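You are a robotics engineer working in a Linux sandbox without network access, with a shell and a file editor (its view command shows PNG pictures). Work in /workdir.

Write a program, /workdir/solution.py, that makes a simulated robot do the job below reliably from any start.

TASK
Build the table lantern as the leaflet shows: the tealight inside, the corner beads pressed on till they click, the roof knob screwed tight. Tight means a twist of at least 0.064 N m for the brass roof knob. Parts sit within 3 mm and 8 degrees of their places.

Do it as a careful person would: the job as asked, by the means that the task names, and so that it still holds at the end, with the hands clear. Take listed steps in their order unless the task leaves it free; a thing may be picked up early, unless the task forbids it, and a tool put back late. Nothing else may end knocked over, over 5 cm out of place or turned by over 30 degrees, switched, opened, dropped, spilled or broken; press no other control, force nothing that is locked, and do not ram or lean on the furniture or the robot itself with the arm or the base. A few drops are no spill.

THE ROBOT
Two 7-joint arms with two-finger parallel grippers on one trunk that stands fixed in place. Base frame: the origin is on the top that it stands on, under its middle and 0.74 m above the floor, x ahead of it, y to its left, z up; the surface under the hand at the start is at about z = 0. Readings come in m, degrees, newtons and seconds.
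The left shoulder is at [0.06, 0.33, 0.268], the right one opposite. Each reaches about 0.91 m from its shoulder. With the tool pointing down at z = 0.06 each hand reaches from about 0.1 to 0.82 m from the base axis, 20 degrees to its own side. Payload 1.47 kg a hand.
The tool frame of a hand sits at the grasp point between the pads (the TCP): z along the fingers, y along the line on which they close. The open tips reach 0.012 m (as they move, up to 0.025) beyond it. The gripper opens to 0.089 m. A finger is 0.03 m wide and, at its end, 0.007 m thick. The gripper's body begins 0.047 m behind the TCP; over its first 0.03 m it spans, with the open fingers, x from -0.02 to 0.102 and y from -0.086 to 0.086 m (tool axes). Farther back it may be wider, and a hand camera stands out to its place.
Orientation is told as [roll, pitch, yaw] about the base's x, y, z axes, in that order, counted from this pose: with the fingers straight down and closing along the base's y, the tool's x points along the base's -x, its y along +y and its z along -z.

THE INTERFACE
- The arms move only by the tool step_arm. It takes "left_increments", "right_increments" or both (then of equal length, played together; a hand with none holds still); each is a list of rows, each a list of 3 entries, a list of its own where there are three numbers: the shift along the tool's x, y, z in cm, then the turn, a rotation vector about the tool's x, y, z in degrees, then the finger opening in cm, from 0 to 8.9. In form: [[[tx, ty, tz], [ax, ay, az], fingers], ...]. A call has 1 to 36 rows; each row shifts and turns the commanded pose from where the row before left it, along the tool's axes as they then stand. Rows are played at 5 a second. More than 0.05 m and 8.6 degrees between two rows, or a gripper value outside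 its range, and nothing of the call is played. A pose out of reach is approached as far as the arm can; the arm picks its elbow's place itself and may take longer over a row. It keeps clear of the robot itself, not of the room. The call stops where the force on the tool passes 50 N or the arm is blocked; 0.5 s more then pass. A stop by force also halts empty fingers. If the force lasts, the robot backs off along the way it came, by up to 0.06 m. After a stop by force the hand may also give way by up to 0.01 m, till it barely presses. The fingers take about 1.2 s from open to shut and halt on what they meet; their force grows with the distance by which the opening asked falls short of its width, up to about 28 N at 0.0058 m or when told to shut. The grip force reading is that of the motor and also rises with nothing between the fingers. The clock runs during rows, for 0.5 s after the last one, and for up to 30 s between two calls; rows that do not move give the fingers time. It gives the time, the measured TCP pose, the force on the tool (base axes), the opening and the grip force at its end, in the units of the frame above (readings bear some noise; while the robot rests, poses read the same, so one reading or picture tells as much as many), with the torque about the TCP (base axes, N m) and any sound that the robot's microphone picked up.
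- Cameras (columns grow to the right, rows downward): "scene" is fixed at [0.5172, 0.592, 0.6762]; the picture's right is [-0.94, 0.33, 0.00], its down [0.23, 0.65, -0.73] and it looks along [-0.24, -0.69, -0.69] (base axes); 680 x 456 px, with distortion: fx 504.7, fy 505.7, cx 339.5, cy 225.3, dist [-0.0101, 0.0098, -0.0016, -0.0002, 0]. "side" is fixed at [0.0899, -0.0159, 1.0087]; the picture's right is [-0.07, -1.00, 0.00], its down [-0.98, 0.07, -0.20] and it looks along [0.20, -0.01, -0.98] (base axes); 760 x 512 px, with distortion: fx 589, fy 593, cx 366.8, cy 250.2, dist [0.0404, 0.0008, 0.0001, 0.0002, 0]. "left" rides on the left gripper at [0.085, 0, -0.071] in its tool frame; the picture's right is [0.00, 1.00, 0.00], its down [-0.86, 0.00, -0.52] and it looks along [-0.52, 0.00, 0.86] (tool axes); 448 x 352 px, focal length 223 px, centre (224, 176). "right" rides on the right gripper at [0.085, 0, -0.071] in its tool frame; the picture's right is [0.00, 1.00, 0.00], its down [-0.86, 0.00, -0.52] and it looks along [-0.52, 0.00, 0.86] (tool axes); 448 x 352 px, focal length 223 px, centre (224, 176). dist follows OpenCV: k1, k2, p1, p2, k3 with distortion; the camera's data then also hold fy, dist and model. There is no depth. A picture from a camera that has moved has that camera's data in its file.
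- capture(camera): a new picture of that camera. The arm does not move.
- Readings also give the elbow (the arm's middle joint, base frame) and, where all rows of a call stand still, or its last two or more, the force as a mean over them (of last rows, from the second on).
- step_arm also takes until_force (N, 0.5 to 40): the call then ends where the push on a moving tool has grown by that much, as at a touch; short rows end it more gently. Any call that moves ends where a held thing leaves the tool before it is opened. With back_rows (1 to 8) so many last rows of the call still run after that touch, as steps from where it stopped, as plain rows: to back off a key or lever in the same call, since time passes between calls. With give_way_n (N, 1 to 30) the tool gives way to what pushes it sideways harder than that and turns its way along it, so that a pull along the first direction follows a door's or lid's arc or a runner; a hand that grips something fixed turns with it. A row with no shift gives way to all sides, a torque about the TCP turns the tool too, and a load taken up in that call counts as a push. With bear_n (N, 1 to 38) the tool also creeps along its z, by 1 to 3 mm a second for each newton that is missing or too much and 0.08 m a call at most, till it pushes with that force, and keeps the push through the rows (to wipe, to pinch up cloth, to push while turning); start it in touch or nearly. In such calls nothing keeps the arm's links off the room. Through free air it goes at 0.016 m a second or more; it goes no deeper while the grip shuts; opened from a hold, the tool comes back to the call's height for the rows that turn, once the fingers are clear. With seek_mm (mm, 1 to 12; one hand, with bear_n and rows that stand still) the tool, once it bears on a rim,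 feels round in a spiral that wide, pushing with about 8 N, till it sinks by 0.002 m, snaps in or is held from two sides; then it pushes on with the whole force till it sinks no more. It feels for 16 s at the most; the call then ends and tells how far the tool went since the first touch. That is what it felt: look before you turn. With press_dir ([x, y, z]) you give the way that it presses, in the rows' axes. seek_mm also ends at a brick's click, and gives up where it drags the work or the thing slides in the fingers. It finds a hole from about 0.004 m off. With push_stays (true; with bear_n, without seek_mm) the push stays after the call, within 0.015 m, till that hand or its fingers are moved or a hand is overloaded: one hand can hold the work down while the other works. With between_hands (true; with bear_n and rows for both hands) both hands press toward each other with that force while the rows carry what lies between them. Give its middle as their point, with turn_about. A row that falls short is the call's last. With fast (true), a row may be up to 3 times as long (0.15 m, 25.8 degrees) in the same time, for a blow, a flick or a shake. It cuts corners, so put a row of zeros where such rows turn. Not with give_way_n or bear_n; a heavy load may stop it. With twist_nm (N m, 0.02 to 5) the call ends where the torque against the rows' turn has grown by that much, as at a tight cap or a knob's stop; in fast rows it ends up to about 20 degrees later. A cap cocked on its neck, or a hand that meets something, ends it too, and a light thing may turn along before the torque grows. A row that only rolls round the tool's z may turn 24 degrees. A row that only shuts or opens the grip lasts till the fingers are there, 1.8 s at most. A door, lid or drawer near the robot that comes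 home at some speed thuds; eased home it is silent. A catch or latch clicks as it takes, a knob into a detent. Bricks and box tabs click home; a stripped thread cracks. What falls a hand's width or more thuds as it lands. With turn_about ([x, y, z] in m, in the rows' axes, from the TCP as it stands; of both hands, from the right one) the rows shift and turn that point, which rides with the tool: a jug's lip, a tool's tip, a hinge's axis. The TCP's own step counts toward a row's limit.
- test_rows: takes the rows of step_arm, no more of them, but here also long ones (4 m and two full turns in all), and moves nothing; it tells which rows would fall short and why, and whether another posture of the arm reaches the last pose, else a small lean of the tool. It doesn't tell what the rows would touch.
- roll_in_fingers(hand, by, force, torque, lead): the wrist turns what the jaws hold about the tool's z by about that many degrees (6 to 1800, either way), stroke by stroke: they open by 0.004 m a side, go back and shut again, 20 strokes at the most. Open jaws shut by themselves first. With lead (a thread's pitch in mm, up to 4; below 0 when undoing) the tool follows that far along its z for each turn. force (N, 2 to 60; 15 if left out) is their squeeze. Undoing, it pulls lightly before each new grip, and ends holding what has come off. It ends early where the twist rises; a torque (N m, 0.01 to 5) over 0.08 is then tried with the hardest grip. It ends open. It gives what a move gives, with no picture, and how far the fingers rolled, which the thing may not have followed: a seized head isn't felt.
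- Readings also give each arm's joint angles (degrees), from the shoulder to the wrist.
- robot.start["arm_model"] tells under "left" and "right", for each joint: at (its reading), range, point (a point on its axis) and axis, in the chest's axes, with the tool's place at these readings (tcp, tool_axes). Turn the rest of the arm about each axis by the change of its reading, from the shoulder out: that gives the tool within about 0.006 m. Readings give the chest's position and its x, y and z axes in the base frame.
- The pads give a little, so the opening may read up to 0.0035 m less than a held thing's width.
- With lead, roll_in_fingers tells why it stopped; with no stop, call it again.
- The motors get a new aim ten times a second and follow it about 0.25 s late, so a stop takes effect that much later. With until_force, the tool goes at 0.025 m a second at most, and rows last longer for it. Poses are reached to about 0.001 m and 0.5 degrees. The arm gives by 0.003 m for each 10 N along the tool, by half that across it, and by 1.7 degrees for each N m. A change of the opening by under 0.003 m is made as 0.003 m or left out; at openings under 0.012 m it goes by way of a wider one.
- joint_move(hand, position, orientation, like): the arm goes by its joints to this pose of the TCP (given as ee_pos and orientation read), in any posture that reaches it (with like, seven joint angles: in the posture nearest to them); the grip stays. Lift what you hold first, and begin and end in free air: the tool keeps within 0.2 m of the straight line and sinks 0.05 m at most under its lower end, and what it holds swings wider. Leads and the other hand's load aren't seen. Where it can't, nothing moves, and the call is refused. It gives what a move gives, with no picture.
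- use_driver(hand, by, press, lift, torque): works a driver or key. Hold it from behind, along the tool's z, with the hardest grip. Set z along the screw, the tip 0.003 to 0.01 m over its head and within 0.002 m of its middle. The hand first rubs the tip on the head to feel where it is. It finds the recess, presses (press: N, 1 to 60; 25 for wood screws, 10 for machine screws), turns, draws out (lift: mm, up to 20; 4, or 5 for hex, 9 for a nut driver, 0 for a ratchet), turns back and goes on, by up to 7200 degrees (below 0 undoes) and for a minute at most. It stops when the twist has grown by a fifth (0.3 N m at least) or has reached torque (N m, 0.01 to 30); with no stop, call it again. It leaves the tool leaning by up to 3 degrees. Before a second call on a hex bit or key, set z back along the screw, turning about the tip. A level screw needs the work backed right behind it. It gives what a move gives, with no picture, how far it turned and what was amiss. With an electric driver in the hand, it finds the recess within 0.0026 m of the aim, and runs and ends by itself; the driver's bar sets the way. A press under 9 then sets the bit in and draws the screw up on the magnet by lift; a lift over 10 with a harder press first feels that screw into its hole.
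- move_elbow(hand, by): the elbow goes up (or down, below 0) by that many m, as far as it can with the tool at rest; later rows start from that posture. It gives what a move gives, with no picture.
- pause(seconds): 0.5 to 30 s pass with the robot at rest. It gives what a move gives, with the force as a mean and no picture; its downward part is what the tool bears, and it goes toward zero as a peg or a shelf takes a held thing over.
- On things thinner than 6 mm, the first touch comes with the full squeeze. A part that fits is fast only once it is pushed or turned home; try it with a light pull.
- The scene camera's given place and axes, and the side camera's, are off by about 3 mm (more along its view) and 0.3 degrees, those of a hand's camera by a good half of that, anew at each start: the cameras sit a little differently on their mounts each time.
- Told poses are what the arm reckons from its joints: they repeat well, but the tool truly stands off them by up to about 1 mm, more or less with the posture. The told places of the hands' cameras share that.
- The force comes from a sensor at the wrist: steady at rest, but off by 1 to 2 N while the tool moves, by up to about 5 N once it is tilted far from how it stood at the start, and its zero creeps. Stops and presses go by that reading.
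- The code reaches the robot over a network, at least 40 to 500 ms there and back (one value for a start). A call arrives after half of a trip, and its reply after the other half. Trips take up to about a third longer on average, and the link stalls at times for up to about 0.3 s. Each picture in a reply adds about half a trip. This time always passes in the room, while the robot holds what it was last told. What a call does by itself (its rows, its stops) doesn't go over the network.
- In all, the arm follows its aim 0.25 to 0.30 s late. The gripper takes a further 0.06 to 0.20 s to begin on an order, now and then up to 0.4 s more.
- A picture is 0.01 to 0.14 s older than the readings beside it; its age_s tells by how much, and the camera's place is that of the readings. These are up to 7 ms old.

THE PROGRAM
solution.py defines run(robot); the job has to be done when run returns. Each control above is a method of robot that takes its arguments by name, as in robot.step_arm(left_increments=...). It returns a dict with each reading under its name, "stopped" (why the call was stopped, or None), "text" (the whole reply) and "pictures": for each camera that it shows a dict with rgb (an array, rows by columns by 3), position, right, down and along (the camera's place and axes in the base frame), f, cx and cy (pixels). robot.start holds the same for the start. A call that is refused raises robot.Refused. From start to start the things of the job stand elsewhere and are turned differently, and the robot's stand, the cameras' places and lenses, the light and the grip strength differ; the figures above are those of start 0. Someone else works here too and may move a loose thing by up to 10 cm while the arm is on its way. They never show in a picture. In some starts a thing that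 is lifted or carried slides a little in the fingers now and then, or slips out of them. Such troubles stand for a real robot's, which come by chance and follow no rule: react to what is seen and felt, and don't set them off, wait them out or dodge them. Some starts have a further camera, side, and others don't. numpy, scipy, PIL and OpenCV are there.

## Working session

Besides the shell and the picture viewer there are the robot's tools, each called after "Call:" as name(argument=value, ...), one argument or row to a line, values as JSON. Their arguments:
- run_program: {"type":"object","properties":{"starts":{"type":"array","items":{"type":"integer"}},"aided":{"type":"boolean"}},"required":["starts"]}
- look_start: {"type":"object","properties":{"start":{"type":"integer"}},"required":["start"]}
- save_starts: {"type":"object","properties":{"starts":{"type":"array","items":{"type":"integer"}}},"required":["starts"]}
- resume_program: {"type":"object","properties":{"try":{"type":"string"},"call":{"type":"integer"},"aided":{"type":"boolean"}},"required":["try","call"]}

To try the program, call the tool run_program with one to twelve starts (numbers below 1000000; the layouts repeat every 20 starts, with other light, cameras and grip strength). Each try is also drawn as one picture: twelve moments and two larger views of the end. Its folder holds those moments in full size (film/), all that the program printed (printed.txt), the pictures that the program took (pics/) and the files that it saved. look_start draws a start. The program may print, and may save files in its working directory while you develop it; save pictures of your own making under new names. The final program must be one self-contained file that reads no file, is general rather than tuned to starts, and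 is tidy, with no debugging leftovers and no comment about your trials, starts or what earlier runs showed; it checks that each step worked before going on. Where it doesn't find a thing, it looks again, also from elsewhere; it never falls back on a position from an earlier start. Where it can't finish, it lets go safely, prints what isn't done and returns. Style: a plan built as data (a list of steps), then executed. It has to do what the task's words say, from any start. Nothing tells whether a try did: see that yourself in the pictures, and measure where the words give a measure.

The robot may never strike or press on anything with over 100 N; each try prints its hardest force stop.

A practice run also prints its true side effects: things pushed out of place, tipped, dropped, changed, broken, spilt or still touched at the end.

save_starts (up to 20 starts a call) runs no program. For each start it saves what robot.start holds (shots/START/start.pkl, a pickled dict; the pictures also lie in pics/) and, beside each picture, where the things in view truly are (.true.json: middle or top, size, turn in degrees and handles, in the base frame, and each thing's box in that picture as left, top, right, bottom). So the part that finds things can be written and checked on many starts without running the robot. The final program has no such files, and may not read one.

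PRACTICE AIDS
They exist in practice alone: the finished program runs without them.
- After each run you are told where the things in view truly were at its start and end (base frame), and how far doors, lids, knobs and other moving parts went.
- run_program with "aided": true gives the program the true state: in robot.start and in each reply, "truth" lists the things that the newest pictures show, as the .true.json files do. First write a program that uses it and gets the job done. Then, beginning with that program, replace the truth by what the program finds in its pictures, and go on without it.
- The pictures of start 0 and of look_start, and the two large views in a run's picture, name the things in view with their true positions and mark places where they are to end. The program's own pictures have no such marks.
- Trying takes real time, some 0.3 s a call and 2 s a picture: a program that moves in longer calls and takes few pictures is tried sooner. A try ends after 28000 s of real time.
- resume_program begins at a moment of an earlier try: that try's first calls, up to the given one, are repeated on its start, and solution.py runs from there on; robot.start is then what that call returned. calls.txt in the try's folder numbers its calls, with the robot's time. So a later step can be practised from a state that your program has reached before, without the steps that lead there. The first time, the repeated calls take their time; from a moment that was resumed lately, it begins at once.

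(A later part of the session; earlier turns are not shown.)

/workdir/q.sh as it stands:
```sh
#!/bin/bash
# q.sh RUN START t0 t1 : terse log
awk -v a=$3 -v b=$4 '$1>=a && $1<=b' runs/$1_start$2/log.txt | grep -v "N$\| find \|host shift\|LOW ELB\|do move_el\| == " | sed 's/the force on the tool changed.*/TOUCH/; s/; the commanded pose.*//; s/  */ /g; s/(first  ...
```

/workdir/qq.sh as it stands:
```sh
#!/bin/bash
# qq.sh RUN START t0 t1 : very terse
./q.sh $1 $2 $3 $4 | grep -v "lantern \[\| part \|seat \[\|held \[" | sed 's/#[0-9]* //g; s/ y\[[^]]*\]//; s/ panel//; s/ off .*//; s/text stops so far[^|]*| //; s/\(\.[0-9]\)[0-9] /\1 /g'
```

Call:
run_program(
  starts=[0,1,2,3,4,5,6,7,8,9],
  aided=true,
)

```text
start 0: the program ran to its end; ended at 436 s after 281 calls; force stops 0; side effects: none; picture: runs/039_start0/film.png
truly, at the start (base frame, m): lantern base middle [0.319, 0.032, 0.066], turned -86.0 degrees; brass tealight dish middle [0.204, -0.095, 0.007], turned -164.0 degrees; tealight middle [0.352, -0.096, 0.009], turned 9.0 degrees; grooved post middle [0.478, 0.272, 0.062], turned 95.0 degrees; grooved post middle [0.483, 0.219, 0.062], turned -175.0 degrees; grooved post middle [0.487, 0.165, 0.062], turned 95.0 degrees; grooved post middle [0.492, 0.111, 0.062], turned -175.0 degrees; red window panel middle [0.494, -0.157, 0.052], turned -90.0 degrees; yellow window panel middle [0.414, -0.273, 0.052], turned -90.0 degrees; green window panel middle [0.494, -0.273, 0.052], turned -90.0 degrees; blue window panel middle [0.414, -0.157, 0.052], turned -90.0 degrees; square frame middle [0.31, 0.222, 0.019], turned -84.0 degrees; copper roof middle [0.226, -0.233, 0.029], turned 30.0 degrees; white corner bead middle [0.499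, 0.033, 0.008], turned 75.0 degrees; white corner bead middle [0.447, -0.049, 0.008], turned -39.0 degrees; white corner bead middle [0.189, 0.039, 0.008], turned 111.0 degrees
truly, at the end (base frame, m): lantern base middle [0.321, 0.031, 0.066], turned -86.0 degrees; brass tealight dish middle [0.204, -0.095, 0.007], turned -164.0 degrees; tealight middle [0.352, -0.096, 0.009], turned 9.0 degrees; grooved post middle [0.367, 0.084, 0.064], turned -176.0 degrees; grooved post middle [0.267, 0.077, 0.064], turned -86.0 degrees; grooved post middle [0.274, -0.022, 0.064], turned 4.0 degrees; grooved post middle [0.374, -0.015, 0.064], turned 94.0 degrees; red window panel middle [0.494, -0.157, 0.052], turned -90.0 degrees; yellow window panel middle [0.414, -0.273, 0.052], turned -90.0 degrees; green window panel middle [0.494, -0.273, 0.052], turned -90.0 degrees; blue window panel middle [0.414, -0.157, 0.052], turned -90.0 degrees; square frame middle [0.32, 0.032, 0.119], turned -86.0 degrees; copper roof middle [0.226, -0.233, 0.029], turned 30.0 degrees; white corner bead middle [0.499, 0.033, 0.008], turned 75.0 degrees; white corner bead middle [0.447, -0.049, 0.008], turned -39.0 degrees; white corner bead middle [0.189, 0.039, 0.008], turned 111.0 degrees
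fr-

start 1: the program ran to its end; ended at 986 s after 524 calls; force stops 0; side effects: none; picture: runs/039_start1/film.png
truly, at the start (base frame, m): lantern base middle [0.331, 0.036, 0.066], turned -100.0 degrees; brass tealight dish middle [0.316, -0.155, 0.007], turned 72.0 degrees; tealight middle [0.089, -0.012, 0.009], turned 70.0 degrees; grooved post middle [0.475, 0.262, 0.062], turned 89.0 degrees; grooved post middle [0.474, 0.208, 0.062], turned 179.0 degrees; grooved post middle [0.473, 0.154, 0.062], turned 89.0 degrees; grooved post middle [0.473, 0.1, 0.062], turned 179.0 degrees; red window panel middle [0.494, -0.157, 0.052], turned -90.0 degrees; yellow window panel middle [0.414, -0.273, 0.052], turned -90.0 degrees; green window panel middle [0.494, -0.273, 0.052], turned -90.0 degrees; blue window panel middle [0.414, -0.157, 0.052], turned -90.0 degrees; square frame middle [0.296, 0.237, 0.019], turned -83.0 degrees; copper roof middle [0.255, -0.255, 0.029], turned 9.0 degrees; white corner bead middle [0.403, 0.203, 0.008], turned 38.0 degrees; white corner bead middle [0.272, -0.074, 0.008], turned -171.0 degrees; white corner bead middle [0.346, -0.097, 0.008], turned 172.0 degrees
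truly, at the end (base frame, m): lantern base middle [0.333, 0.029, 0.066], turned -100.0 degrees; brass tealight dish middle [0.334, 0.029, 0.021], turned 89.0 degrees; tealight middle [0.334, 0.029, 0.026], turned 40.0 degrees; grooved post middle [0.391, 0.07, 0.064], turned 170.0 degrees; grooved post middle [0.292, 0.086, 0.064], turned -10.0 degrees; grooved post middle [0.275, -0.012, 0.064], turned -10.0 degrees; grooved post middle [0.374, -0.029, 0.064], turned 80.0 degrees; red window panel middle [0.494, -0.157, 0.052], turned -90.0 degrees; yellow window panel middle [0.414, -0.273, 0.052], turned -90.0 degrees; green window panel middle [0.494, -0.273, 0.052], turned -90.0 degrees; blue window panel middle [0.414, -0.157, 0.052], turned -90.0 degrees; square frame middle [0.296, 0.237, 0.019], turned -83.0 degrees; copper roof middle [0.255, -0.255, 0.029], turned 9.0 degrees; white corner bead middle [0.403, 0.203, 0.008], turned 38.0 degrees; white corner bead middle [0.272, -0.074, 0.008], turned -171.0 degrees; white corner bead middle [0.346, -0.097, 0.008], turned 172.0 degrees
di+ te+ po+ po+ po+ po+

start 2: the program ran to its end; ended at 1008 s after 548 calls; force stops 0; side effects: none; picture: runs/039_start2/film.png
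truly, at the start (base frame, m): lantern base middle [0.344, -0.007, 0.066], turned -6.0 degrees; brass tealight dish middle [0.105, -0.195, 0.007], turned 109.0 degrees; tealight middle [0.337, -0.367, 0.009], turned -35.0 degrees; grooved post middle [0.479, 0.246, 0.062], turned 86.0 degrees; grooved post middle [0.475, 0.192, 0.062], turned 176.0 degrees; grooved post middle [0.472, 0.138, 0.062], turned 86.0 degrees; grooved post middle [0.468, 0.084, 0.062], turned 176.0 degrees; red window panel middle [0.494, -0.157, 0.052], turned -90.0 degrees; yellow window panel middle [0.414, -0.273, 0.052], turned -90.0 degrees; green window panel middle [0.494, -0.273, 0.052], turned -90.0 degrees; blue window panel middle [0.414, -0.157, 0.052], turned -90.0 degrees; square frame middle [0.207, 0.2, 0.019], turned -67.0 degrees; copper roof middle [0.629, -0.289, 0.029], turned -92.0 degrees; white corner bead middle [0.569, 0.34, 0.008], turned -61.0 degrees; white corner bead middle [0.481, -0.056, 0.008], turned -101.0 degrees; white corner bead middle [0.242, -0.131, 0.008], turned -113.0 degrees
truly, at the end (base frame, m): lantern base middle [0.343, -0.009, 0.066], turned -7.0 degrees; brass tealight dish middle [0.343, -0.008, 0.021], turned -52.0 degrees; tealight middle [0.343, -0.008, 0.026], turned -47.0 degrees; grooved post middle [0.398, 0.035, 0.064], turned 173.0 degrees; grooved post middle [0.299, 0.047, 0.064], turned -97.0 degrees; grooved post middle [0.386, -0.065, 0.064], turned -7.0 degrees; grooved post middle [0.287, -0.052, 0.064], turned 83.0 degrees; red window panel middle [0.494, -0.157, 0.052], turned -90.0 degrees; yellow window panel middle [0.414, -0.273, 0.052], turned -90.0 degrees; green window panel middle [0.494, -0.273,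 0.052], turned -90.0 degrees; blue window panel middle [0.414, -0.157, 0.052], turned -90.0 degrees; square frame middle [0.207, 0.2, 0.019], turned -67.0 degrees; copper roof middle [0.629, -0.289, 0.029], turned -92.0 degrees; white corner bead middle [0.569, 0.34, 0.008], turned -61.0 degrees; white corner bead middle [0.481, -0.056, 0.008], turned -101.0 degrees; white corner bead middle [0.242, -0.131, 0.008], turned -113.0 degrees
di+ te+ po+ po+ po+ po+

start 3: the program ran to its end; ended at 803 s after 468 calls; force stops 0; side effects: none; picture: runs/039_start3/film.png
truly, at the start (base frame, m): lantern base middle [0.347, -0.103, 0.066], turned -91.0 degrees; brass tealight dish middle [0.21, -0.205, 0.007], turned -144.0 degrees; tealight middle [0.312, -0.246, 0.009], turned 57.0 degrees; grooved post middle [0.481, 0.18, 0.062], turned 84.0 degrees; grooved post middle [0.475, 0.126, 0.062], turned 174.0 degrees; grooved post middle [0.47, 0.072, 0.062], turned 84.0 degrees; grooved post middle [0.464, 0.019, 0.062], turned 174.0 degrees; red window panel middle [0.477, -0.3, 0.052], turned -90.0 degrees; yellow window panel middle [0.396, -0.415, 0.052], turned -90.0 degrees; green window panel middle [0.476, -0.416, 0.052], turned -90.0 degrees; blue window panel middle [0.397, -0.299, 0.052], turned -90.0 degrees; square frame middle [0.237, 0.081, 0.019], turned -63.0 degrees; copper roof middle [0.177, -0.458, 0.029], turned 5.0 degrees; white corner bead middle [0.502, -0.035, 0.008], turned 78.0 degrees; white corner bead middle [0.23, -0.063, 0.008], turned -104.0 degrees; white corner bead middle [0.594, -0.388, 0.008], turned -37.0 degrees
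truly, at the end (base frame, m): lantern base middle [0.351, -0.108, 0.066], turned -92.0 degrees; brass tealight dish middle [0.351, -0.108, 0.021], turned -173.0 degrees; tealight middle [0.351, -0.108, 0.026], turned 30.0 degrees; grooved post middle [0.403, -0.06, 0.064], turned 178.0 degrees; grooved post middle [0.303, -0.056, 0.064], turned 178.0 degrees; grooved post middle [0.4, -0.16, 0.064], turned 88.0 degrees; grooved post middle [0.299, -0.156, 0.064], turned -2.0 degrees; red window panel middle [0.477, -0.3, 0.052], turned -90.0 degrees; yellow window panel middle [0.396, -0.415, 0.052], turned -90.0 degrees; green window panel middle [0.476, -0.416, 0.052], turned -90.0 degrees; blue window panel middle [0.397, -0.299, 0.052], turned -90.0 degrees; square frame middle [0.237, 0.081, 0.019], turned -63.0 degrees; copper roof middle [0.177, -0.458, 0.029], turned 5.0 degrees; white corner bead middle [0.502, -0.035, 0.008], turned 78.0 degrees; white corner bead middle [0.23, -0.063, 0.008], turned -104.0 degrees; white corner bead middle [0.594, -0.388, 0.008], turned -37.0 degrees
di+ te+ po+ po+ po+ po+

start 4: the program ran to its end; ended at 2698 s after 1524 calls; force stops 0; side effects: pyramid post0 tipped; pyramid post1 tipped; lantern knob on the floor; pyramid post1 was pushed out of place; pyramid post0 was pushed out of place; pyramid base was pushed out of place; picture: runs/039_start4/film.png
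truly, at the start (base frame, m): lantern base middle [0.253, -0.306, 0.066], turned 95.0 degrees; brass tealight dish middle [0.446, -0.616, 0.007], turned -101.0 degrees; tealight middle [0.251, -0.502, 0.009], turned -35.0 degrees; grooved post middle [0.469, -0.004, 0.062], turned 92.0 degrees; grooved post middle [0.471, -0.057, 0.062], turned -178.0 degrees; grooved post middle [0.473, -0.111, 0.062], turned 92.0 degrees; grooved post middle [0.475, -0.165, 0.062], turned -178.0 degrees; red window panel middle [0.494, -0.397, 0.052], turned -88.0 degrees; yellow window panel middle [0.419, -0.516, 0.052], turned -88.0 degrees; green window panel middle [0.498, -0.513, 0.052], turned -88.0 degrees; blue window panel middle [0.414, -0.4, 0.052], turned -88.0 degrees; square frame middle [0.294, -0.053, 0.019], turned -103.0 degrees; copper roof middle [0.138, -0.507, 0.029], turned 83.0 degrees; white corner bead middle [0.431, -0.242, 0.008], turned -151.0 degrees; white corner bead middle [0.36, -0.469, 0.008], turned 142.0 degrees; white corner bead middle [0.387, -0.269, 0.008], turned -5.0 degrees
truly, at the end (base frame, m): lantern base middle [0.333, -0.35, 0.066], turned 95.0 degrees; brass tealight dish middle [0.446, -0.616, 0.007], turned -101.0 degrees; tealight middle [0.251, -0.502, 0.009], turned -35.0 degrees; grooved post middle [0.378, -0.296, 0.064], turned -175.0 degrees; grooved post middle [0.279, -0.305, 0.064], turned -84.0 degrees; grooved post middle [0.287, -0.404, 0.064], turned 5.0 degrees; grooved post middle [0.386, -0.396, 0.064], turned 95.0 degrees; red window panel middle [0.503, -0.399, 0.052], turned -87.0 degrees; yellow window panel middle [0.429, -0.518, 0.052], turned -87.0 degrees; green window panel middle [0.509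, -0.515, 0.052], turned -87.0 degrees; blue window panel middle [0.423, -0.403, 0.052], turned -87.0 degrees; square frame middle [0.333, -0.349, 0.119], turned 95.0 degrees; copper roof middle [0.333, -0.349, 0.145], turned 95.0 degrees; white corner bead middle [0.378, -0.296, 0.131], turned -62.0 degrees; white corner bead middle [0.279, -0.304, 0.131], turned -62.0 degrees; white corner bead middle [0.287, -0.404, 0.131], turned -18.0 degrees
fr+ be+ be+ be+ be+ ro+ kn-

start 5: the program ran to its end; ended at 1345 s after 794 calls; force stops 0; side effects: none; picture: runs/039_start5/film.png
truly, at the start (base frame, m): lantern base middle [0.359, 0.003, 0.066], turned -77.0 degrees; brass tealight dish middle [0.184, -0.058, 0.007], turned 141.0 degrees; tealight middle [0.481, 0.035, 0.009], turned -103.0 degrees; grooved post middle [0.463, 0.299, 0.062], turned 94.0 degrees; grooved post middle [0.467, 0.245, 0.062], turned -176.0 degrees; grooved post middle [0.471, 0.191, 0.062], turned 94.0 degrees; grooved post middle [0.474, 0.137, 0.062], turned -176.0 degrees; red window panel middle [0.474, -0.182, 0.052], turned -86.0 degrees; yellow window panel middle [0.403, -0.303, 0.052], turned -86.0 degrees; green window panel middle [0.483, -0.297, 0.052], turned -86.0 degrees; blue window panel middle [0.394, -0.188, 0.052], turned -86.0 degrees; square frame middle [0.33, 0.223, 0.019], turned -77.0 degrees; copper roof middle [0.221, -0.333, 0.029], turned -120.0 degrees; white corner bead middle [0.308, 0.34, 0.008], turned 159.0 degrees; white corner bead middle [0.496, -0.032, 0.008], turned -86.0 degrees; white corner bead middle [0.173, 0.186, 0.008], turned -51.0 degrees
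truly, at the end (base frame, m): lantern base middle [0.369, -0.004, 0.066], turned -82.0 degrees; brass tealight dish middle [0.184, -0.058, 0.007], turned 141.0 degrees; tealight middle [0.481, 0.035, 0.009], turned -102.0 degrees; grooved post middle [0.425, -0.047, 0.064], turned 97.0 degrees; grooved post middle [0.326, -0.061, 0.064], turned 8.0 degrees; grooved post middle [0.312, 0.038, 0.064], turned -82.0 degrees; grooved post middle [0.411, 0.052, 0.064], turned -172.0 degrees; red window panel middle [0.319, -0.012, 0.066], turned 98.0 degrees; yellow window panel middle [0.376, -0.054, 0.066], turned -172.0 degrees; green window panel middle [0.418, 0.002, 0.066], turned -82.0 degrees; blue window panel middle [0.362, 0.045, 0.066], turned 8.0 degrees; square frame middle [0.33, 0.223, 0.019], turned -77.0 degrees; copper roof middle [0.221, -0.333, 0.029], turned -120.0 degrees; white corner bead middle [0.308, 0.34, 0.008], turned 159.0 degrees; white corner bead middle [0.494, -0.029, 0.008], turned -86.0 degrees; white corner bead middle [0.173, 0.186, 0.008], turned -51.0 degrees
pa+ pa+ pa+ pa+

start 6: the program ran to its end; ended at 956 s after 563 calls; force stops 0; side effects: none; picture: runs/039_start6/film.png
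truly, at the start (base frame, m): lantern base middle [0.347, 0.01, 0.066], turned -90.0 degrees; brass tealight dish middle [0.289, -0.122, 0.007], turned 71.0 degrees; tealight middle [0.499, 0.001, 0.009], turned -69.0 degrees; grooved post middle [0.476, 0.275, 0.062], turned 89.0 degrees; grooved post middle [0.475, 0.221, 0.062], turned 179.0 degrees; grooved post middle [0.475, 0.167, 0.062], turned 89.0 degrees; grooved post middle [0.474, 0.113, 0.062], turned 179.0 degrees; red window panel middle [0.494, -0.157, 0.052], turned -90.0 degrees; yellow window panel middle [0.414, -0.273, 0.052], turned -90.0 degrees; green window panel middle [0.494, -0.273, 0.052], turned -90.0 degrees; blue window panel middle [0.414, -0.157, 0.052], turned -90.0 degrees; square frame middle [0.194, 0.196, 0.019], turned -123.0 degrees; copper roof middle [0.222, -0.327, 0.029], turned -44.0 degrees; white corner bead middle [0.367, -0.119, 0.008], turned 101.0 degrees; white corner bead middle [0.447, -0.061, 0.008], turned 6.0 degrees; white corner bead middle [0.147, -0.053, 0.008], turned -157.0 degrees
truly, at the end (base frame, m): lantern base middle [0.356, 0.007, 0.066], turned -90.0 degrees; brass tealight dish middle [0.356, 0.007, 0.021], turned 45.0 degrees; tealight middle [0.356, 0.007, 0.026], turned 19.0 degrees; grooved post middle [0.407, 0.056, 0.064], turned 180.0 degrees; grooved post middle [0.307, 0.057, 0.064], turned 0.0 degrees; grooved post middle [0.306, -0.043, 0.064], turned 0.0 degrees; grooved post middle [0.406, -0.043, 0.064], turned 89.0 degrees; red window panel middle [0.494, -0.157, 0.052], turned -90.0 degrees; yellow window panel middle [0.414, -0.273, 0.052], turned -90.0 degrees; green window panel middle [0.494, -0.273, 0.052],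 turned -90.0 degrees; blue window panel middle [0.414, -0.157, 0.052], turned -90.0 degrees; square frame middle [0.194, 0.196, 0.019], turned -123.0 degrees; copper roof middle [0.222, -0.327, 0.029], turned -44.0 degrees; white corner bead middle [0.367, -0.119, 0.008], turned 101.0 degrees; white corner bead middle [0.447, -0.061, 0.008], turned 6.0 degrees; white corner bead middle [0.147, -0.053, 0.008], turned -157.0 degrees
di+ te+ po+ po+ po+ po+

start 7: the program ran to its end; ended at 1206 s after 665 calls; force stops 0; side effects: none; picture: runs/039_start7/film.png
truly, at the start (base frame, m): lantern base middle [0.35, 0.041, 0.066], turned -92.0 degrees; brass tealight dish middle [0.322, -0.075, 0.007], turned 163.0 degrees; tealight middle [0.221, -0.043, 0.009], turned -161.0 degrees; grooved post middle [0.445, 0.323, 0.062], turned 95.0 degrees; grooved post middle [0.451, 0.27, 0.062], turned -175.0 degrees; grooved post middle [0.456, 0.216, 0.062], turned 95.0 degrees; grooved post middle [0.461, 0.162, 0.062], turned -175.0 degrees; red window panel middle [0.494, -0.157, 0.052], turned -90.0 degrees; yellow window panel middle [0.414, -0.273, 0.052], turned -90.0 degrees; green window panel middle [0.494, -0.273, 0.052], turned -90.0 degrees; blue window panel middle [0.414, -0.157, 0.052], turned -90.0 degrees; square frame middle [0.319, 0.216, 0.019], turned -86.0 degrees; copper roof middle [0.292, -0.311, 0.029], turned -114.0 degrees; white corner bead middle [0.173, 0.143, 0.008], turned -147.0 degrees; white corner bead middle [0.502, 0.025, 0.008], turned 17.0 degrees; white corner bead middle [0.459, -0.017, 0.008], turned -37.0 degrees
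truly, at the end (base frame, m): lantern base middle [0.352, 0.041, 0.066], turned -96.0 degrees; brass tealight dish middle [0.322, -0.075, 0.007], turned 163.0 degrees; tealight middle [0.221, -0.043, 0.009], turned -161.0 degrees; grooved post middle [0.397, -0.013, 0.064], turned 84.0 degrees; grooved post middle [0.307, 0.096, 0.064], turned -96.0 degrees; grooved post middle [0.297, -0.004, 0.064], turned -6.0 degrees; grooved post middle [0.407, 0.086, 0.064], turned 175.0 degrees; red window panel middle [0.494, -0.157, 0.052], turned -90.0 degrees; yellow window panel middle [0.414, -0.273, 0.052], turned -90.0 degrees; green window panel middle [0.494, -0.273, 0.052], turned -90.0 degrees; blue window panel middle [0.414, -0.157, 0.052], turned -90.0 degrees; square frame middle [0.352, 0.041, 0.119], turned 85.0 degrees; copper roof middle [0.352, 0.041, 0.145], turned -96.0 degrees; white corner bead middle [0.307, 0.096, 0.131], turned -150.0 degrees; white corner bead middle [0.297, -0.004, 0.131], turned -14.0 degrees; white corner bead middle [0.397, -0.014, 0.131], turned -61.0 degrees
fr+ be+ be+ be+ be+ ro+ kn+

start 8: the program ran to its end; ended at 496 s after 309 calls; force stops 0; side effects: none; picture: runs/039_start8/film.png
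truly, at the start (base frame, m): lantern base middle [0.387, -0.193, 0.066], turned 91.0 degrees; brass tealight dish middle [0.219, -0.165, 0.007], turned -31.0 degrees; tealight middle [0.348, -0.441, 0.009], turned -6.0 degrees; grooved post middle [0.474, 0.099, 0.062], turned 88.0 degrees; grooved post middle [0.472, 0.045, 0.062], turned 178.0 degrees; grooved post middle [0.471, -0.009, 0.062], turned 88.0 degrees; grooved post middle [0.469, -0.063, 0.062], turned 178.0 degrees; red window panel middle [0.494, -0.357, 0.052], turned -90.0 degrees; yellow window panel middle [0.415, -0.473, 0.052], turned -90.0 degrees; green window panel middle [0.494, -0.473, 0.052], turned -90.0 degrees; blue window panel middle [0.415, -0.357, 0.052], turned -90.0 degrees; square frame middle [0.261, -0.012, 0.019], turned -89.0 degrees; copper roof middle [0.162, -0.486, 0.029], turned -77.0 degrees; white corner bead middle [0.261, -0.354, 0.008], turned -65.0 degrees; white corner bead middle [0.489, -0.2, 0.008], turned -74.0 degrees; white corner bead middle [0.376, 0.052, 0.008], turned 148.0 degrees
truly, at the end (base frame, m): lantern base middle [0.357, -0.167, 0.066], turned 90.0 degrees; brass tealight dish middle [0.219, -0.165, 0.007], turned -31.0 degrees; tealight middle [0.348, -0.441, 0.009], turned -6.0 degrees; grooved post middle [0.407, -0.116, 0.064], turned -180.0 degrees; grooved post middle [0.307, -0.117, 0.064], turned -90.0 degrees; grooved post middle [0.307, -0.217, 0.064], turned 0.0 degrees; grooved post middle [0.407, -0.216, 0.064], turned 90.0 degrees; red window panel middle [0.494, -0.357, 0.052], turned -90.0 degrees; yellow window panel middle [0.415, -0.473, 0.052], turned -90.0 degrees; green window panel middle [0.494, -0.473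, 0.052], turned -90.0 degrees; blue window panel middle [0.415, -0.357, 0.052], turned -90.0 degrees; square frame middle [0.357, -0.167, 0.119], turned -90.0 degrees; copper roof middle [0.162, -0.486, 0.029], turned -77.0 degrees; white corner bead middle [0.261, -0.354, 0.008], turned -65.0 degrees; white corner bead middle [0.489, -0.2, 0.008], turned -74.0 degrees; white corner bead middle [0.376, 0.052, 0.008], turned 148.0 degrees
fr-

start 9: the program ran to its end; ended at 2431 s after 1372 calls; force stops 0; side effects: lantern roof is still touched; lantern knob is still touched; picture: runs/039_start9/film.png
truly, at the start (base frame, m): lantern base middle [0.232, -0.019, 0.066], turned 80.0 degrees; brass tealight dish middle [0.183, -0.314, 0.007], turned -14.0 degrees; tealight middle [0.091, -0.157, 0.009], turned 148.0 degrees; grooved post middle [0.384, 0.232, 0.062], turned 96.0 degrees; grooved post middle [0.39, 0.178, 0.062], turned -174.0 degrees; grooved post middle [0.395, 0.125, 0.062], turned 96.0 degrees; grooved post middle [0.401, 0.071, 0.062], turned -174.0 degrees; red window panel middle [0.45, -0.232, 0.052], turned -91.0 degrees; yellow window panel middle [0.367, -0.346, 0.052], turned -91.0 degrees; green window panel middle [0.447, -0.348, 0.052], turned -91.0 degrees; blue window panel middle [0.37, -0.23, 0.052], turned -91.0 degrees; square frame middle [0.206, 0.178, 0.019], turned -60.0 degrees; copper roof middle [0.247, -0.43, 0.029], turned 56.0 degrees; white corner bead middle [0.247, -0.144, 0.008], turned -67.0 degrees; white corner bead middle [0.551, -0.318, 0.008], turned 173.0 degrees; white corner bead middle [0.28, -0.199, 0.008], turned -102.0 degrees
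truly, at the end (base frame, m): lantern base middle [0.231, -0.02, 0.066], turned 82.0 degrees; brass tealight dish middle [0.183, -0.314, 0.007], turned -14.0 degrees; tealight middle [0.091, -0.157, 0.009], turned 148.0 degrees; grooved post middle [0.273, -0.076, 0.064], turned 82.0 degrees; grooved post middle [0.189, 0.037, 0.064], turned -98.0 degrees; grooved post middle [0.174, -0.062, 0.064], turned -8.0 degrees; grooved post middle [0.287, 0.023, 0.064], turned 172.0 degrees; red window panel middle [0.45, -0.232, 0.052], turned -91.0 degrees; yellow window panel middle [0.367, -0.346, 0.052], turned -91.0 degrees; green window panel middle [0.447, -0.348, 0.052], turned -91.0 degrees; blue window panel middle [0.37, -0.23, 0.052], turned -91.0 degrees; square frame middle [0.231, -0.019, 0.119], turned -98.0 degrees; copper roof middle [0.139, -0.639, 0.333], turned 162.0 degrees; white corner bead middle [0.188, 0.037, 0.131], turned -12.0 degrees; white corner bead middle [0.287, 0.023, 0.131], turned -109.0 degrees; white corner bead middle [0.357, 0.007, 0.008], turned 173.0 degrees
fr+ be+ be+ be- be- ro+ kn-
```

```bash
cd /workdir && grep -h "RESULT\|DROP" runs/039_start[1236]/log.txt | awk '{if($2=="DROP") printf "%s %s z%s; ",$1,$3,$NF; else print $(NF-2),$(NF-1)}' | tr -d ']' | paste - - - - - -; echo; ./q.sh 039 0 215 440 150; echo; ./q.sh 039 8 240 500 150
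```

```text
117 dish z109.; OK 236	310 tealight z86.; OK 148	469 post z196.; OK 135	606 post z234.; OK 138	738 post z165.; OK 134	873 post z160.; OK 138
165 dish z70.; OK 274	357 tealight z119.; OK 138	506 post z236.; OK 138	633 post z236.; OK 125	767 post z160.; OK 145	901 post z236.; OK 133
117 dish z53.; OK 215	283 tealight z120.; OK 122	418 post z198.; OK 122	530 post z235.; OK 117	660 post z117.; OK 51	707 post z208.; OK 122
108 dish z70.; OK 211	284 tealight z86.; OK 126	413 post z236.; OK 199	615 post z156.; OK 129	741 post z119.; OK 45	784 post z235.; OK 192

#27  224 held [0.12 -0. 0.11 0.32 0.06 -0.07] s0.85  
 224 lantern [320.15 31.4 0.08 -0.13 -0.09 4.02] s0.99  
 232 lower -0.4 off [0.35 -0.81] F [-0.1 0.2 1.0] ) stop
#28  236 seat [0.87] 
 236 choose l frame c[309.9 219.7 18.5] lean 0 z[0. 0. 1.] y[-0.1 0.99 0. ]  tilt 0/0 w24)
#29  245 part frame [0.13 2.62 -0.03] s1.00  
#30  251 part frame [-0.06 0.03 0.05] s1.00  
#31  259 held [-0.06 0.37 -0.14 0.27 0.01 -0.1 ] s0.95  
 259 lantern [320.49 31.09 0.31 -0.13 -0.06 3.93] s0.88  
 259 DROP frame hover row 0 [269. 28. 164.]
 263 !! the frame has left the fingers
#32 #33 #34 #35  304 lantern [320.49 31.09 0.31 -0.13 -0.06 3.93] s0.31  [0. 0. 0. 0. 0. 0.] FAIL
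 304 !! the base is not where it was
#36 #37  322 lantern [320.49 31.09 0.31 -0.13 -0.06 3.93] s0.30  FAIL
#38 #39 #40 #41 #42  352 lantern [320.49 31.09 0.31 -0.13 -0.06 3.93] s0.40  FAIL
#43 #44 #45 #46 #47  390 lantern [320.49 31.09 0.31 -0.13 -0.06 3.93] s0.33  FAIL
#48 #49 #50 #51 #52  422 lantern [320.49 31.09 0.31 -0.13 -0.06 3.93] s0.28  FAIL
 422 !! the lantern is nowhere to be seen
 422 RESULT frame onto the rods FAILED 186 s
 436 real 388 s

#28  243 held [-0.35 -0.11 0.01 0.04 -0.04 -0.04] s0.83  
 243 lantern [357.31 -167.8 -0.39 -0. -0.05 0.5 ] s0.94  
 251 lower 0.2 off [0.35 0.23] F [-0.1 0.0 0.2] ) stop
#29  255 seat [0.89] 
 255 choose r post c[470. -64.3 62. ] lean 0 z[0. 0. 1.] y[-1. 0.03 0. ]  tilt 0/0 w20)
#30  262 part post [1.61 1.27 -90.95] s1.00  
 262 choose r post c[468.7 -62.7 62. ] lean 0 z[0. 0. 1.] y[0.05 1. 0. ]  tilt 0/0 w20)
#31  264 part post [0.13 -0.05 -0.4 ] s1.00  
#32  270 part post [0.16 0.05 0.71] s0.97  
#33  280 held [-0.31 -0.13 0.5 -0.41 1.92 0. ] s0.80  
 280 lantern [357.91 -167.71 -0.03 0.07 -0.04 0.76] s0.93  
#34  281 held [-0.05 0.18 -0.65 0.02 -0.29 0.04] s0.78  
 281 lantern [357.82 -167.58 0.03 0.09 -0.06 0.64] s0.92  
 290 lower 0.3 off [-0.19 0.9 ] F [0.1 -0.1 0.5] ) stop
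#35  293 seat [0.94] 
 293 choose r frame c[262.8 -12.9 18.5] lean 0 z[0. 0. 1.] y[-0.02 1. 0. ]  tilt 0/0 w24)
#36  303 part frame [-1.58 1.42 0.02] s0.99  
#37  309 part frame [-0.1 -0.02 -0.01] s1.00  
#38  317 held [-0.02 0.06 0.74 -0.03 0.03 0.05] s0.93  
 317 lantern [357.25 -166.75 -0.82 0.07 -0.01 0.33] s0.88  
 317 DROP frame hover row 0 [305. -167. 163.]
 321 !! the frame has left the fingers
#39 #40 #41 #42  362 lantern [357.25 -166.75 -0.82 0.07 -0.01 0.33] s0.35  [0. 0. 0. 0. 0. 0.] FAIL
 362 !! the base is not where it was
#43 #44  380 lantern [357.25 -166.75 -0.82 0.07 -0.01 0.33] s0.24  FAIL
#45 #46 #47 #48 #49  413 lantern [357.25 -166.75 -0.82 0.07 -0.01 0.33] s0.35  FAIL
#50 #51 #52 #53 #54  447 lantern [357.25 -166.75 -0.82 0.07 -0.01 0.33] s0.25  FAIL
#55 #56 #57 #58 #59  484 lantern [357.25 -166.75 -0.82 0.07 -0.01 0.33] s0.29  FAIL
 484 !! the lantern is nowhere to be seen
 484 RESULT frame onto the rods FAILED 191 s
 496 real 452 s
```

```bash
cd /workdir && grep -h "RESULT\|DROP" runs/039_start[49]/log.txt | cut -c1-70; ./qq.sh 039 4 1700 2700 | cut -c1-150 | tail -60
```

```text
  617 DROP frame hover row 2 [ 246. -167.  189.]
  722 RESULT frame onto the rods OK 304 s
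  759 DROP bead hover row 0 [ 302. -254.  164.]
  845 RESULT bead 1 pressed on till it clicks OK 123 s
  872 DROP bead hover row 0 [ 200. -263.  185.]
  990 RESULT bead 2 pressed on till it clicks OK 145 s
 1017 DROP bead hover row 0 [ 208. -361.  168.]
 1108 RESULT bead 3 pressed on till it clicks OK 118 s
 1373 DROP bead hover row 0 [ 360. -441.  182.]
 1890 RESULT bead 4 pressed on till it clicks OK 782 s
 1915 DROP roof hover row 0 [ 333. -376.  184.]
 1929 RESULT roof onto the frame OK 39 s
 1955 DROP knob hover row 0 [ 333. -380.  207.]
 2677 RESULT knob screwed tight FAILED 748 s
  307 DROP frame hover row 0 [283. -27. 164.]
  383 RESULT frame onto the rods OK 101 s
  408 DROP bead hover row 0 [290.  22. 164.]
 1164 RESULT bead 1 pressed on till it clicks OK 781 s
 1189 DROP bead hover row 0 [189.  40. 185.]
 1304 RESULT bead 2 pressed on till it clicks OK 141 s
 1524 RESULT bead 3 pressed on till it clicks FAILED 219 s
 1763 RESULT bead 4 pressed on till it clicks FAILED 219 s
 1959 DROP roof hover row 0 [232. -19. 192.]
 2034 RESULT roof onto the frame OK 252 s
 2060 DROP knob hover row 0 [232. -19. 213.]
 2274 RESULT knob screwed tight FAILED 240 s
 2137 barred left [278. 365. 43.] yaw -90 tilt 15
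 2137 barred left [275. 358. 44.] yaw -150 tilt 20
 2137 barred left [277. 357. 44.] yaw -120 tilt 20
 2137 barred left [275. 360. 44.] yaw -180 tilt 20
 2137 barred left [275. 362. 44.] yaw 150 tilt 20
 2137 barred left [277. 363. 44.] yaw 120 tilt 20
 2137 barred left [278. 363. 44.] yaw 90 tilt 20
 2137 barred left [281. 355. 43.] yaw 120 tilt 15
 2137 barred left [282. 366. 42.] yaw 60 tilt 10
 2137 barred left [278. 361. 44.] yaw -90 tilt 30
 2137 barred left [278. 359. 44.] yaw -90 tilt 30
 2137 barred left [280. 357. 44.] yaw -60 tilt 20
 2137 barred left [278. 361. 44.] yaw 90 tilt 30
 2137 barred left [279. 359. 44.] yaw -60 tilt 30
 2137 barred left [278. 359. 44.] yaw 90 tilt 30
 2137 barred left [279. 361. 44.] yaw -120 tilt 30
 2137 barred left [279. 359. 44.] yaw 120 tilt 30
 2137 choose FAIL
 2137 !! the knob is out of reach
 2208 room [333.2 -379.2 0.5 -0.1 0.0 4.91] -> [333.5 -349.6 0.3 -0.0 -0.0 4.9 ] 
 2214 choose l knob c[278.2 360. 21.4] lean 0 z[0. 0. 1.]  tilt 30/30 w20)
 2232 !! the knob is not where it was
 2252 locate 2 knob c[509.2 168.7 8.8] lean 0 z[0. 0. 1.] s0.5 
 2300 locate 4 None s0.3 
 2338 locate 5 None s0.6 
 2372 locate 5 knob c[277.7 364.1 16.8] lean 0 z[0. 0. 1.] s0.9 
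 2414 locate 4 knob c[277.4 361. 22.3] lean 0 z[0. 0. 1.] s0.8 
 2414 barred left [278. 361. 45.] yaw 150 tilt 30
 2414 barred left [278. 361. 45.] yaw -150 tilt 30
 2414 barred left [284. 357. 43.] yaw -30 tilt 10
 2414 barred left [278. 362. 45.] yaw 60 tilt 30
 2414 barred left [278. 361. 45.] yaw -30 tilt 30
 2414 barred left [278. 361. 45.] yaw -180 tilt 30
 2414 barred left [277. 362. 45.] yaw -60 tilt 30
 2414 barred left [277. 356. 45.] yaw -90 tilt 40
 2414 barred left [277. 362. 45.] yaw 120 tilt 30
 2414 barred left [275. 365. 45.] yaw 120 tilt 40
 2414 barred left [280. 357. 45.] yaw -60 tilt 40
 2414 barred left [277. 366. 45.] yaw 90 tilt 40
 2414 barred left [280. 365. 45.] yaw 60 tilt 40
 2414 barred left [282. 358. 45.] yaw -30 tilt 40
 2421 choose FAIL
 2421 !! the arm fell short
 2434 choose r knob c[277.4 361. 22.3] lean 0 z[0. 0. 1.]  tilt 15/15 w20)
 2467 text stopped in row 15 right hand): the held thing left the tool
 2467 set_down [340. -520. 0. 0. 0. -90.] FAIL
 2467 !! the knob has left the fingers
 2480 locate 2 knob c[458.6 369.5 8.8] lean 0 z[0. 0. 1.] s0.6 
 2529 locate 4 None s0.5 
 2567 locate 5 knob c[367.1 83. 25.3] lean 0 z[0. 0. 1.] s0.5 
 2580 barred right [358. 142. 154.] yaw -82 tilt 0
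 2608 locate 4 knob c[365.2 82.8 26.7] lean 0 z[0. 0. 1.] s0.5 
 2608 choose r knob c[365.2 82.8 26.7] lean 0 z[0. 0. 1.]  tilt 0/0 w20)
 2626 !! stopped in row 1 right hand): TOUCH
 2635 choose r knob c[363.5 79.2 26.7] lean 0 z[0. 0. 1.]  tilt 0/0 w20)
 2651 !! stopped in row 1 right hand): TOUCH
 2660 choose r knob c[364.7 77.6 26.7] lean 0 z[0. 0. 1.]  tilt 0/0 w20)
 2677 !! stopped in row 1 right hand): TOUCH
 2677 RESULT knob screwed tight FAILED 748 s
 2698 real 2234 s
```

```bash
cd /workdir && ./q.sh 039 9 1300 1400 150; echo ...; ./qq.sh 039 9 1763 2440 | cut -c1-150 | uniq -f1 | head -60
```

```text
 1302 text heard: snap
 1302 bear 12 [190.1 37. 161.9] yaw -189.1 twist 0.02 [-1.6 -1.5 11.6]
 1304 bear 1 [189.4 34.6 162.5] yaw -189.1 twist 0.01 [0.3 0.3 1.3]
 1304 RESULT bead 2 pressed on till it clicks OK 141 s
 1313 choose l bead c[217.3 200.7 13.9] lean 0 z[0. 0. 1.] y[0. 1. 0.]  tilt 10/10 w16)
#144  1324 part bead [1.12 -0.05 0. ] s1.00  
 1331 !! stopped in row 1 left hand): TOUCH
 1342 choose l bead c[218.4 200.7 13.9] lean 0 z[0. 0. 1.] y[-0. 1. 0.]  tilt 10/10 w16)
#145  1351 part bead [-4.07 -2.32 0. ] s0.89  
 1358 !! stopped in row 1 left hand): TOUCH
 1369 choose l bead c[214.3 198.4 13.9] lean 0 z[0. 0. 1.] y[-0. 1. 0.]  tilt 10/10 w16)
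#146  1379 part bead [1.29 -0.1 0. ] s0.89  
 1386 !! stopped in row 1 left hand): TOUCH
 1397 choose l bead c[215.6 198.3 13.9] lean 0 z[0. 0. 1.] y[-0. 1. 0.]  tilt 10/10 w16)
...
 1763 !! stopped in row 1 left hand): TOUCH
 1763 RESULT bead 4 pressed on till it clicks FAILED 219 s
 1783 choose r roof c[248.2 -428.2 29. ] lean 0 z[0. 0. 1.]  tilt 0/0 w24)
 1802 text stopped in row 3 right hand): the held thing left the tool
 1802 !! the roof has left the fingers
 1815 locate 2 roof c[251.4 -410.4 28.4] lean 0 z[0. 0. 1.] s0.9 
 1853 locate 4 roof c[251.4 -410.4 28.9] lean 0 z[0. 0. 1.] s1.0 
 1853 choose r roof c[251.4 -410.4 28.9] lean 0 z[0. 0. 1.]  tilt 0/0 w24)
 1876 text stopped in row 3 right hand): the held thing left the tool
 1876 !! the roof has left the fingers
 1890 locate 2 roof c[251.5 -412.1 28.7] lean 0 z[0. 0. 1.] s0.9 
 1928 locate 4 roof c[251.3 -412. 28.6] lean 0 z[0. 0. 1.] s1.0 
 1928 choose r roof c[251.3 -412. 28.6] lean 0 z[0. 0. 1.]  tilt 0/0 w24)
 1959 DROP roof hover row 0 [232. -19. 192.]
 1963 !! the roof has left the fingers
 1980 locate 2 roof c[230.7 -20.7 144.5] lean 0 z[0. 0. 1.] s0.9 
 2004 locate 4 roof c[230.5 -20.6 144.4] lean 0 z[0. 0. 1.] s0.9 
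 2004 choose r roof c[230.5 -20.6 144.4] lean 0 z[0. 0. 1.]  tilt 0/0 w24)
 2030 lower -0.6
 2034 RESULT roof onto the frame OK 252 s
 2034 choose r knob c[462.6 -6.3 8.8] lean 0 z[0. 0. 1.]  tilt 0/0 w20)
 2060 DROP knob hover row 0 [232. -19. 213.]
 2064 !! the knob has left the fingers
 2078 locate 2 knob c[231.6 -18.9 180. ] lean 0 z[0. 0. 1.] s0.9 
 2102 locate 4 knob c[231.4 -18.7 180.2] lean 0 z[0. 0. 1.] s0.8 
 2102 choose r knob c[231.4 -18.7 180.2] lean 0 z[0. 0. 1.]  tilt 0/0 w20)
 2125 lower 7.5
 2130 lower 7.7
 2136 lower 7.2
 2141 lower 7.6
 2146 lower 7.5
 2152 lower 7.6
 2157 lower 7.3
 2158 !! the knob does not go in
 2174 set_down [400. -60. 0. 0. 0. 0.] FAIL
 2174 !! stopped in row 1 right hand): TOUCH
 2194 set_down [400. -60. 0. 0. 0. 0.] FAIL
 2194 !! stopped in row 1 right hand): TOUCH
 2214 set_down [400. -60. 0. 0. 0. 0.] FAIL
 2214 !! stopped in row 1 right hand): TOUCH
 2234 set_down [400. -60. 0. 0. 0. 0.] FAIL
 2234 !! stopped in row 1 right hand): TOUCH
 2254 set_down [400. -60. 0. 0. 0. 0.] FAIL
 2254 !! stopped in row 1 right hand): TOUCH
 2274 set_down [400. -60. 0. 0. 0. 0.] FAIL
 2274 !! stopped in row 1 right hand): TOUCH
 2274 RESULT knob screwed tight FAILED 240 s
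 2279 set_down [400. -60. 0. 0. 0. 0.] FAIL
 2279 !! stopped in row 1 right hand): TOUCH
 2300 set_down [400. -60. 0. 0. 0. 0.] FAIL
 2300 !! stopped in row 1 right hand): TOUCH
 2320 set_down [400. -60. 0. 0. 0. 0.] FAIL
 2320 !! stopped in row 1 right hand): TOUCH
 2340 set_down [400. -60. 0. 0. 0. 0.] FAIL
 2340 !! stopped in row 1 right hand): TOUCH
 2361 set_down [400. -60. 0. 0. 0. 0.] FAIL
 2361 !! stopped in row 1 right hand): TOUCH
 2382 set_down [400. -60. 0. 0. 0. 0.] FAIL
 2382 !! stopped in row 1 right hand): TOUCH
 2402 set_down [400. -60. 0. 0. 0. 0.] FAIL
```

```bash
cd /workdir && ./qq.sh 039 9 400 1165 | cut -c1-130 | grep -v barred | head -50; echo; ./qq.sh 039 4 1108 1890 | cut -c1-130 | grep -v barred | head -50
```

```text
 408 DROP bead hover row 0 [290. 22. 164.]
 412 !! the bead has left the fingers
 430 locate 2 bead c[-53.8 335.5 7.4] lean 0 z[0. 0. 1.] s0.8 
 430 locate 2 bead c[-53.8 335.4 7.4] lean 0 z[0. 0. 1.] s0.8 
 430 choose l bead c[410. 4. 7.5] lean 0 z[0. 0. 1.]  tilt 0/0 w16)
 461 lower 13.9
 467 lower 13.4
 472 lower 13.5
 477 lower 14.1
 482 lower 14.2
 488 lower 15.4
 493 lower 15.6
 494 !! the bead does not go in
 513 lower 0.7
 517 set_down [380. -80. 0. 0. 0. -30.] 
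 524 locate 2 bead c[379.2 -80.2 8.1] lean 0 z[0. 0. 1.] s1.0 
 574 locate 4 bead c[379.7 -80.4 7.7] lean 0 z[0. 0. 1.] s1.0 
 574 choose l bead c[379.7 -80.4 7.7] lean 0 z[0. 0. 1.]  tilt 0/0 w16)
 603 text stopped in row 6 left hand): the held thing left the tool
 603 !! the bead has left the fingers
 614 text heard: thud
 620 locate 2 bead c[295.7 15.2 131.6] lean 0 z[0. 0. 1.] s0.9 
 651 locate 4 bead c[217.3 200.7 13.9] lean 0 z[0. 0. 1.] s0.9 
 664 choose r bead c[553.5 -318.8 7.5] lean 0 z[0. 0. 1.]  tilt 0/0 w16)
 696 lower 14.2
 701 lower 13.7
 706 lower 15.3
 711 lower 14.7
 717 lower 15.3
 723 lower 17.5
 728 lower 17.0
 730 !! the bead does not go in
 749 lower 2.2
 753 set_down [380. -100. 0. 0. 0. 30.] 
 763 locate 2 bead c[378.9 -101.9 7.8] lean 0 z[0. 0. 1.] s1.0 
 811 locate 4 bead c[379.2 -101.9 7.7] lean 0 z[0. 0. 1.] s1.0 
 811 choose r bead c[379.2 -101.9 7.7] lean 0 z[0. 0. 1.]  tilt 0/0 w16)
 845 lower 14.2
 851 lower 13.8
 856 lower 14.1
 861 lower 13.8
 866 lower 14.4
 872 lower 13.9
 877 lower 14.1
 878 !! the bead does not go in
 898 lower -0.4
 901 set_down [380. -100. 0. 0. 0. 0.] 
 911 locate 2 bead c[380. -100.3 7.7] lean 0 z[0. 0. 1.] s1.0 
 961 locate 4 bead c[380.6 -100.2 7.7] lean 0 z[0. 0. 1.] s1.0 
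 961 choose r bead c[380.6 -100.2 7.7] lean 0 z[0. 0. 1.]  tilt 0/0 w16)

 1108 RESULT bead 3 pressed on till it clicks OK 118 s
 1108 choose FAIL
 1108 !! the bead is out of reach
 1175 room [257.2 -307.3 0.7 -0.0 -0.3 4.92] -> [307.1 -393.3 0.7 0.2 -0.0 4.65] 
 1175 choose r bead c[266.2 -225.3 9.4] lean 0 z[0. 0. 1.] hole tilt 180 az 0 tilt 0/0 w16)
 1209 lower 0.8
 1212 set_down [380. -200. 0. 0. 0. 0.] 
 1222 locate 2 bead c[381.1 -199.7 8.1] lean 0 z[0. 0. 1.] hole tilt 172 az 48 s1.0 
 1268 locate 4 bead c[381.4 -199.3 9.9] lean 0 z[0. 0. 1.] hole tilt 172 az -8 s1.0 
 1289 stroke 38.5 [344.3 -189.1 37.7] [0.3 0.3 1.8]
 1301 locate 2 bead c[355.5 -191.7 8.1] lean 0 z[0. 0. 1.] s1.0 
 1346 locate 4 bead c[355.6 -191.6 8. ] lean 0 z[0. 0. 1.] s1.0 
 1346 choose r bead c[355.6 -191.6 8. ] lean 0 z[0. 0. 1.]  tilt 0/0 w16)
 1373 DROP bead hover row 0 [360. -441. 182.]
 1376 !! the bead has left the fingers
 1393 locate 2 bead c[393.6 -518.6 8. ] lean 0 z[0. 0. 1.] hole tilt 140 az -120 s0.7 
 1440 locate 4 bead c[393.1 -518. 9.9] lean 0 z[0. 0. 1.] hole tilt 132 az -120 s0.5 
 1440 choose FAIL
 1440 !! the bead is out of reach
 1511 room [307.1 -393.3 0.7 0.2 -0.0 4.65] -> [332.5 -379.4 0.5 -0.0 0.1 4.64] 
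 1511 choose r bead c[393.1 -518. 9.9] lean 0 z[0. 0. 1.] hole tilt 132 az -120 tilt 0/0 w16)
 1533 !! stopped in row 1 right hand): TOUCH
 1543 choose r bead c[393.7 -517.8 9.9] lean 0 z[0. 0. 1.] hole tilt 132 az -120 tilt 30/30 w16)
 1563 !! stopped in row 1 right hand): TOUCH
 1574 choose r bead c[393.1 -517.5 9.9] lean 0 z[0. 0. 1.] hole tilt 132 az -120 tilt 20/20 w16)
 1591 !! stopped in row 1 right hand): TOUCH
 1599 choose r bead c[393.4 -517.8 9.9] lean 0 z[0. 0. 1.] hole tilt 132 az -120 tilt 30/30 w16)
 1635 lower 1.2
 1639 set_down [280. -220. 0. 0. 0. -180.] 
 1651 locate 2 bead c[272.6 -225.8 8.4] lean 0 z[0. 0. 1.] hole tilt 164 az -168 s1.0 
 1698 locate 4 bead c[272.6 -225.5 9.8] lean 0 z[0. 0. 1.] hole tilt 148 az -152 s1.0 
 1719 stroke 38.2 [246.7 -240.7 37.4] [0.0 0.2 1.0]
 1730 locate 2 bead c[262.9 -231.4 8.4] lean 0 z[0. 0. 1.] s1.0 
 1777 locate 4 bead c[262.5 -231.4 9.2] lean 0 z[0. 0. 1.] hole tilt 92 az -160 s1.0 
 1797 stroke 37.6 [244.4 -236.4 36.7] [-0.1 0.0 1.4]
 1808 locate 2 bead c[250.2 -235. 7.9] lean 0 z[0. 0. 1.] s1.0 
 1853 locate 4 bead c[250.3 -235. 7.9] lean 0 z[0. 0. 1.] s1.0 
 1853 choose r bead c[250.3 -235. 7.9] lean 0 z[0. 0. 1.]  tilt 0/0 w16)
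 1887 lower 0.1
 1890 RESULT bead 4 pressed on till it clicks OK 782 s
 1890 choose r roof c[142. -509.4 29. ] lean 0 z[0. 0. 1.]  tilt 10/10 w24)
```

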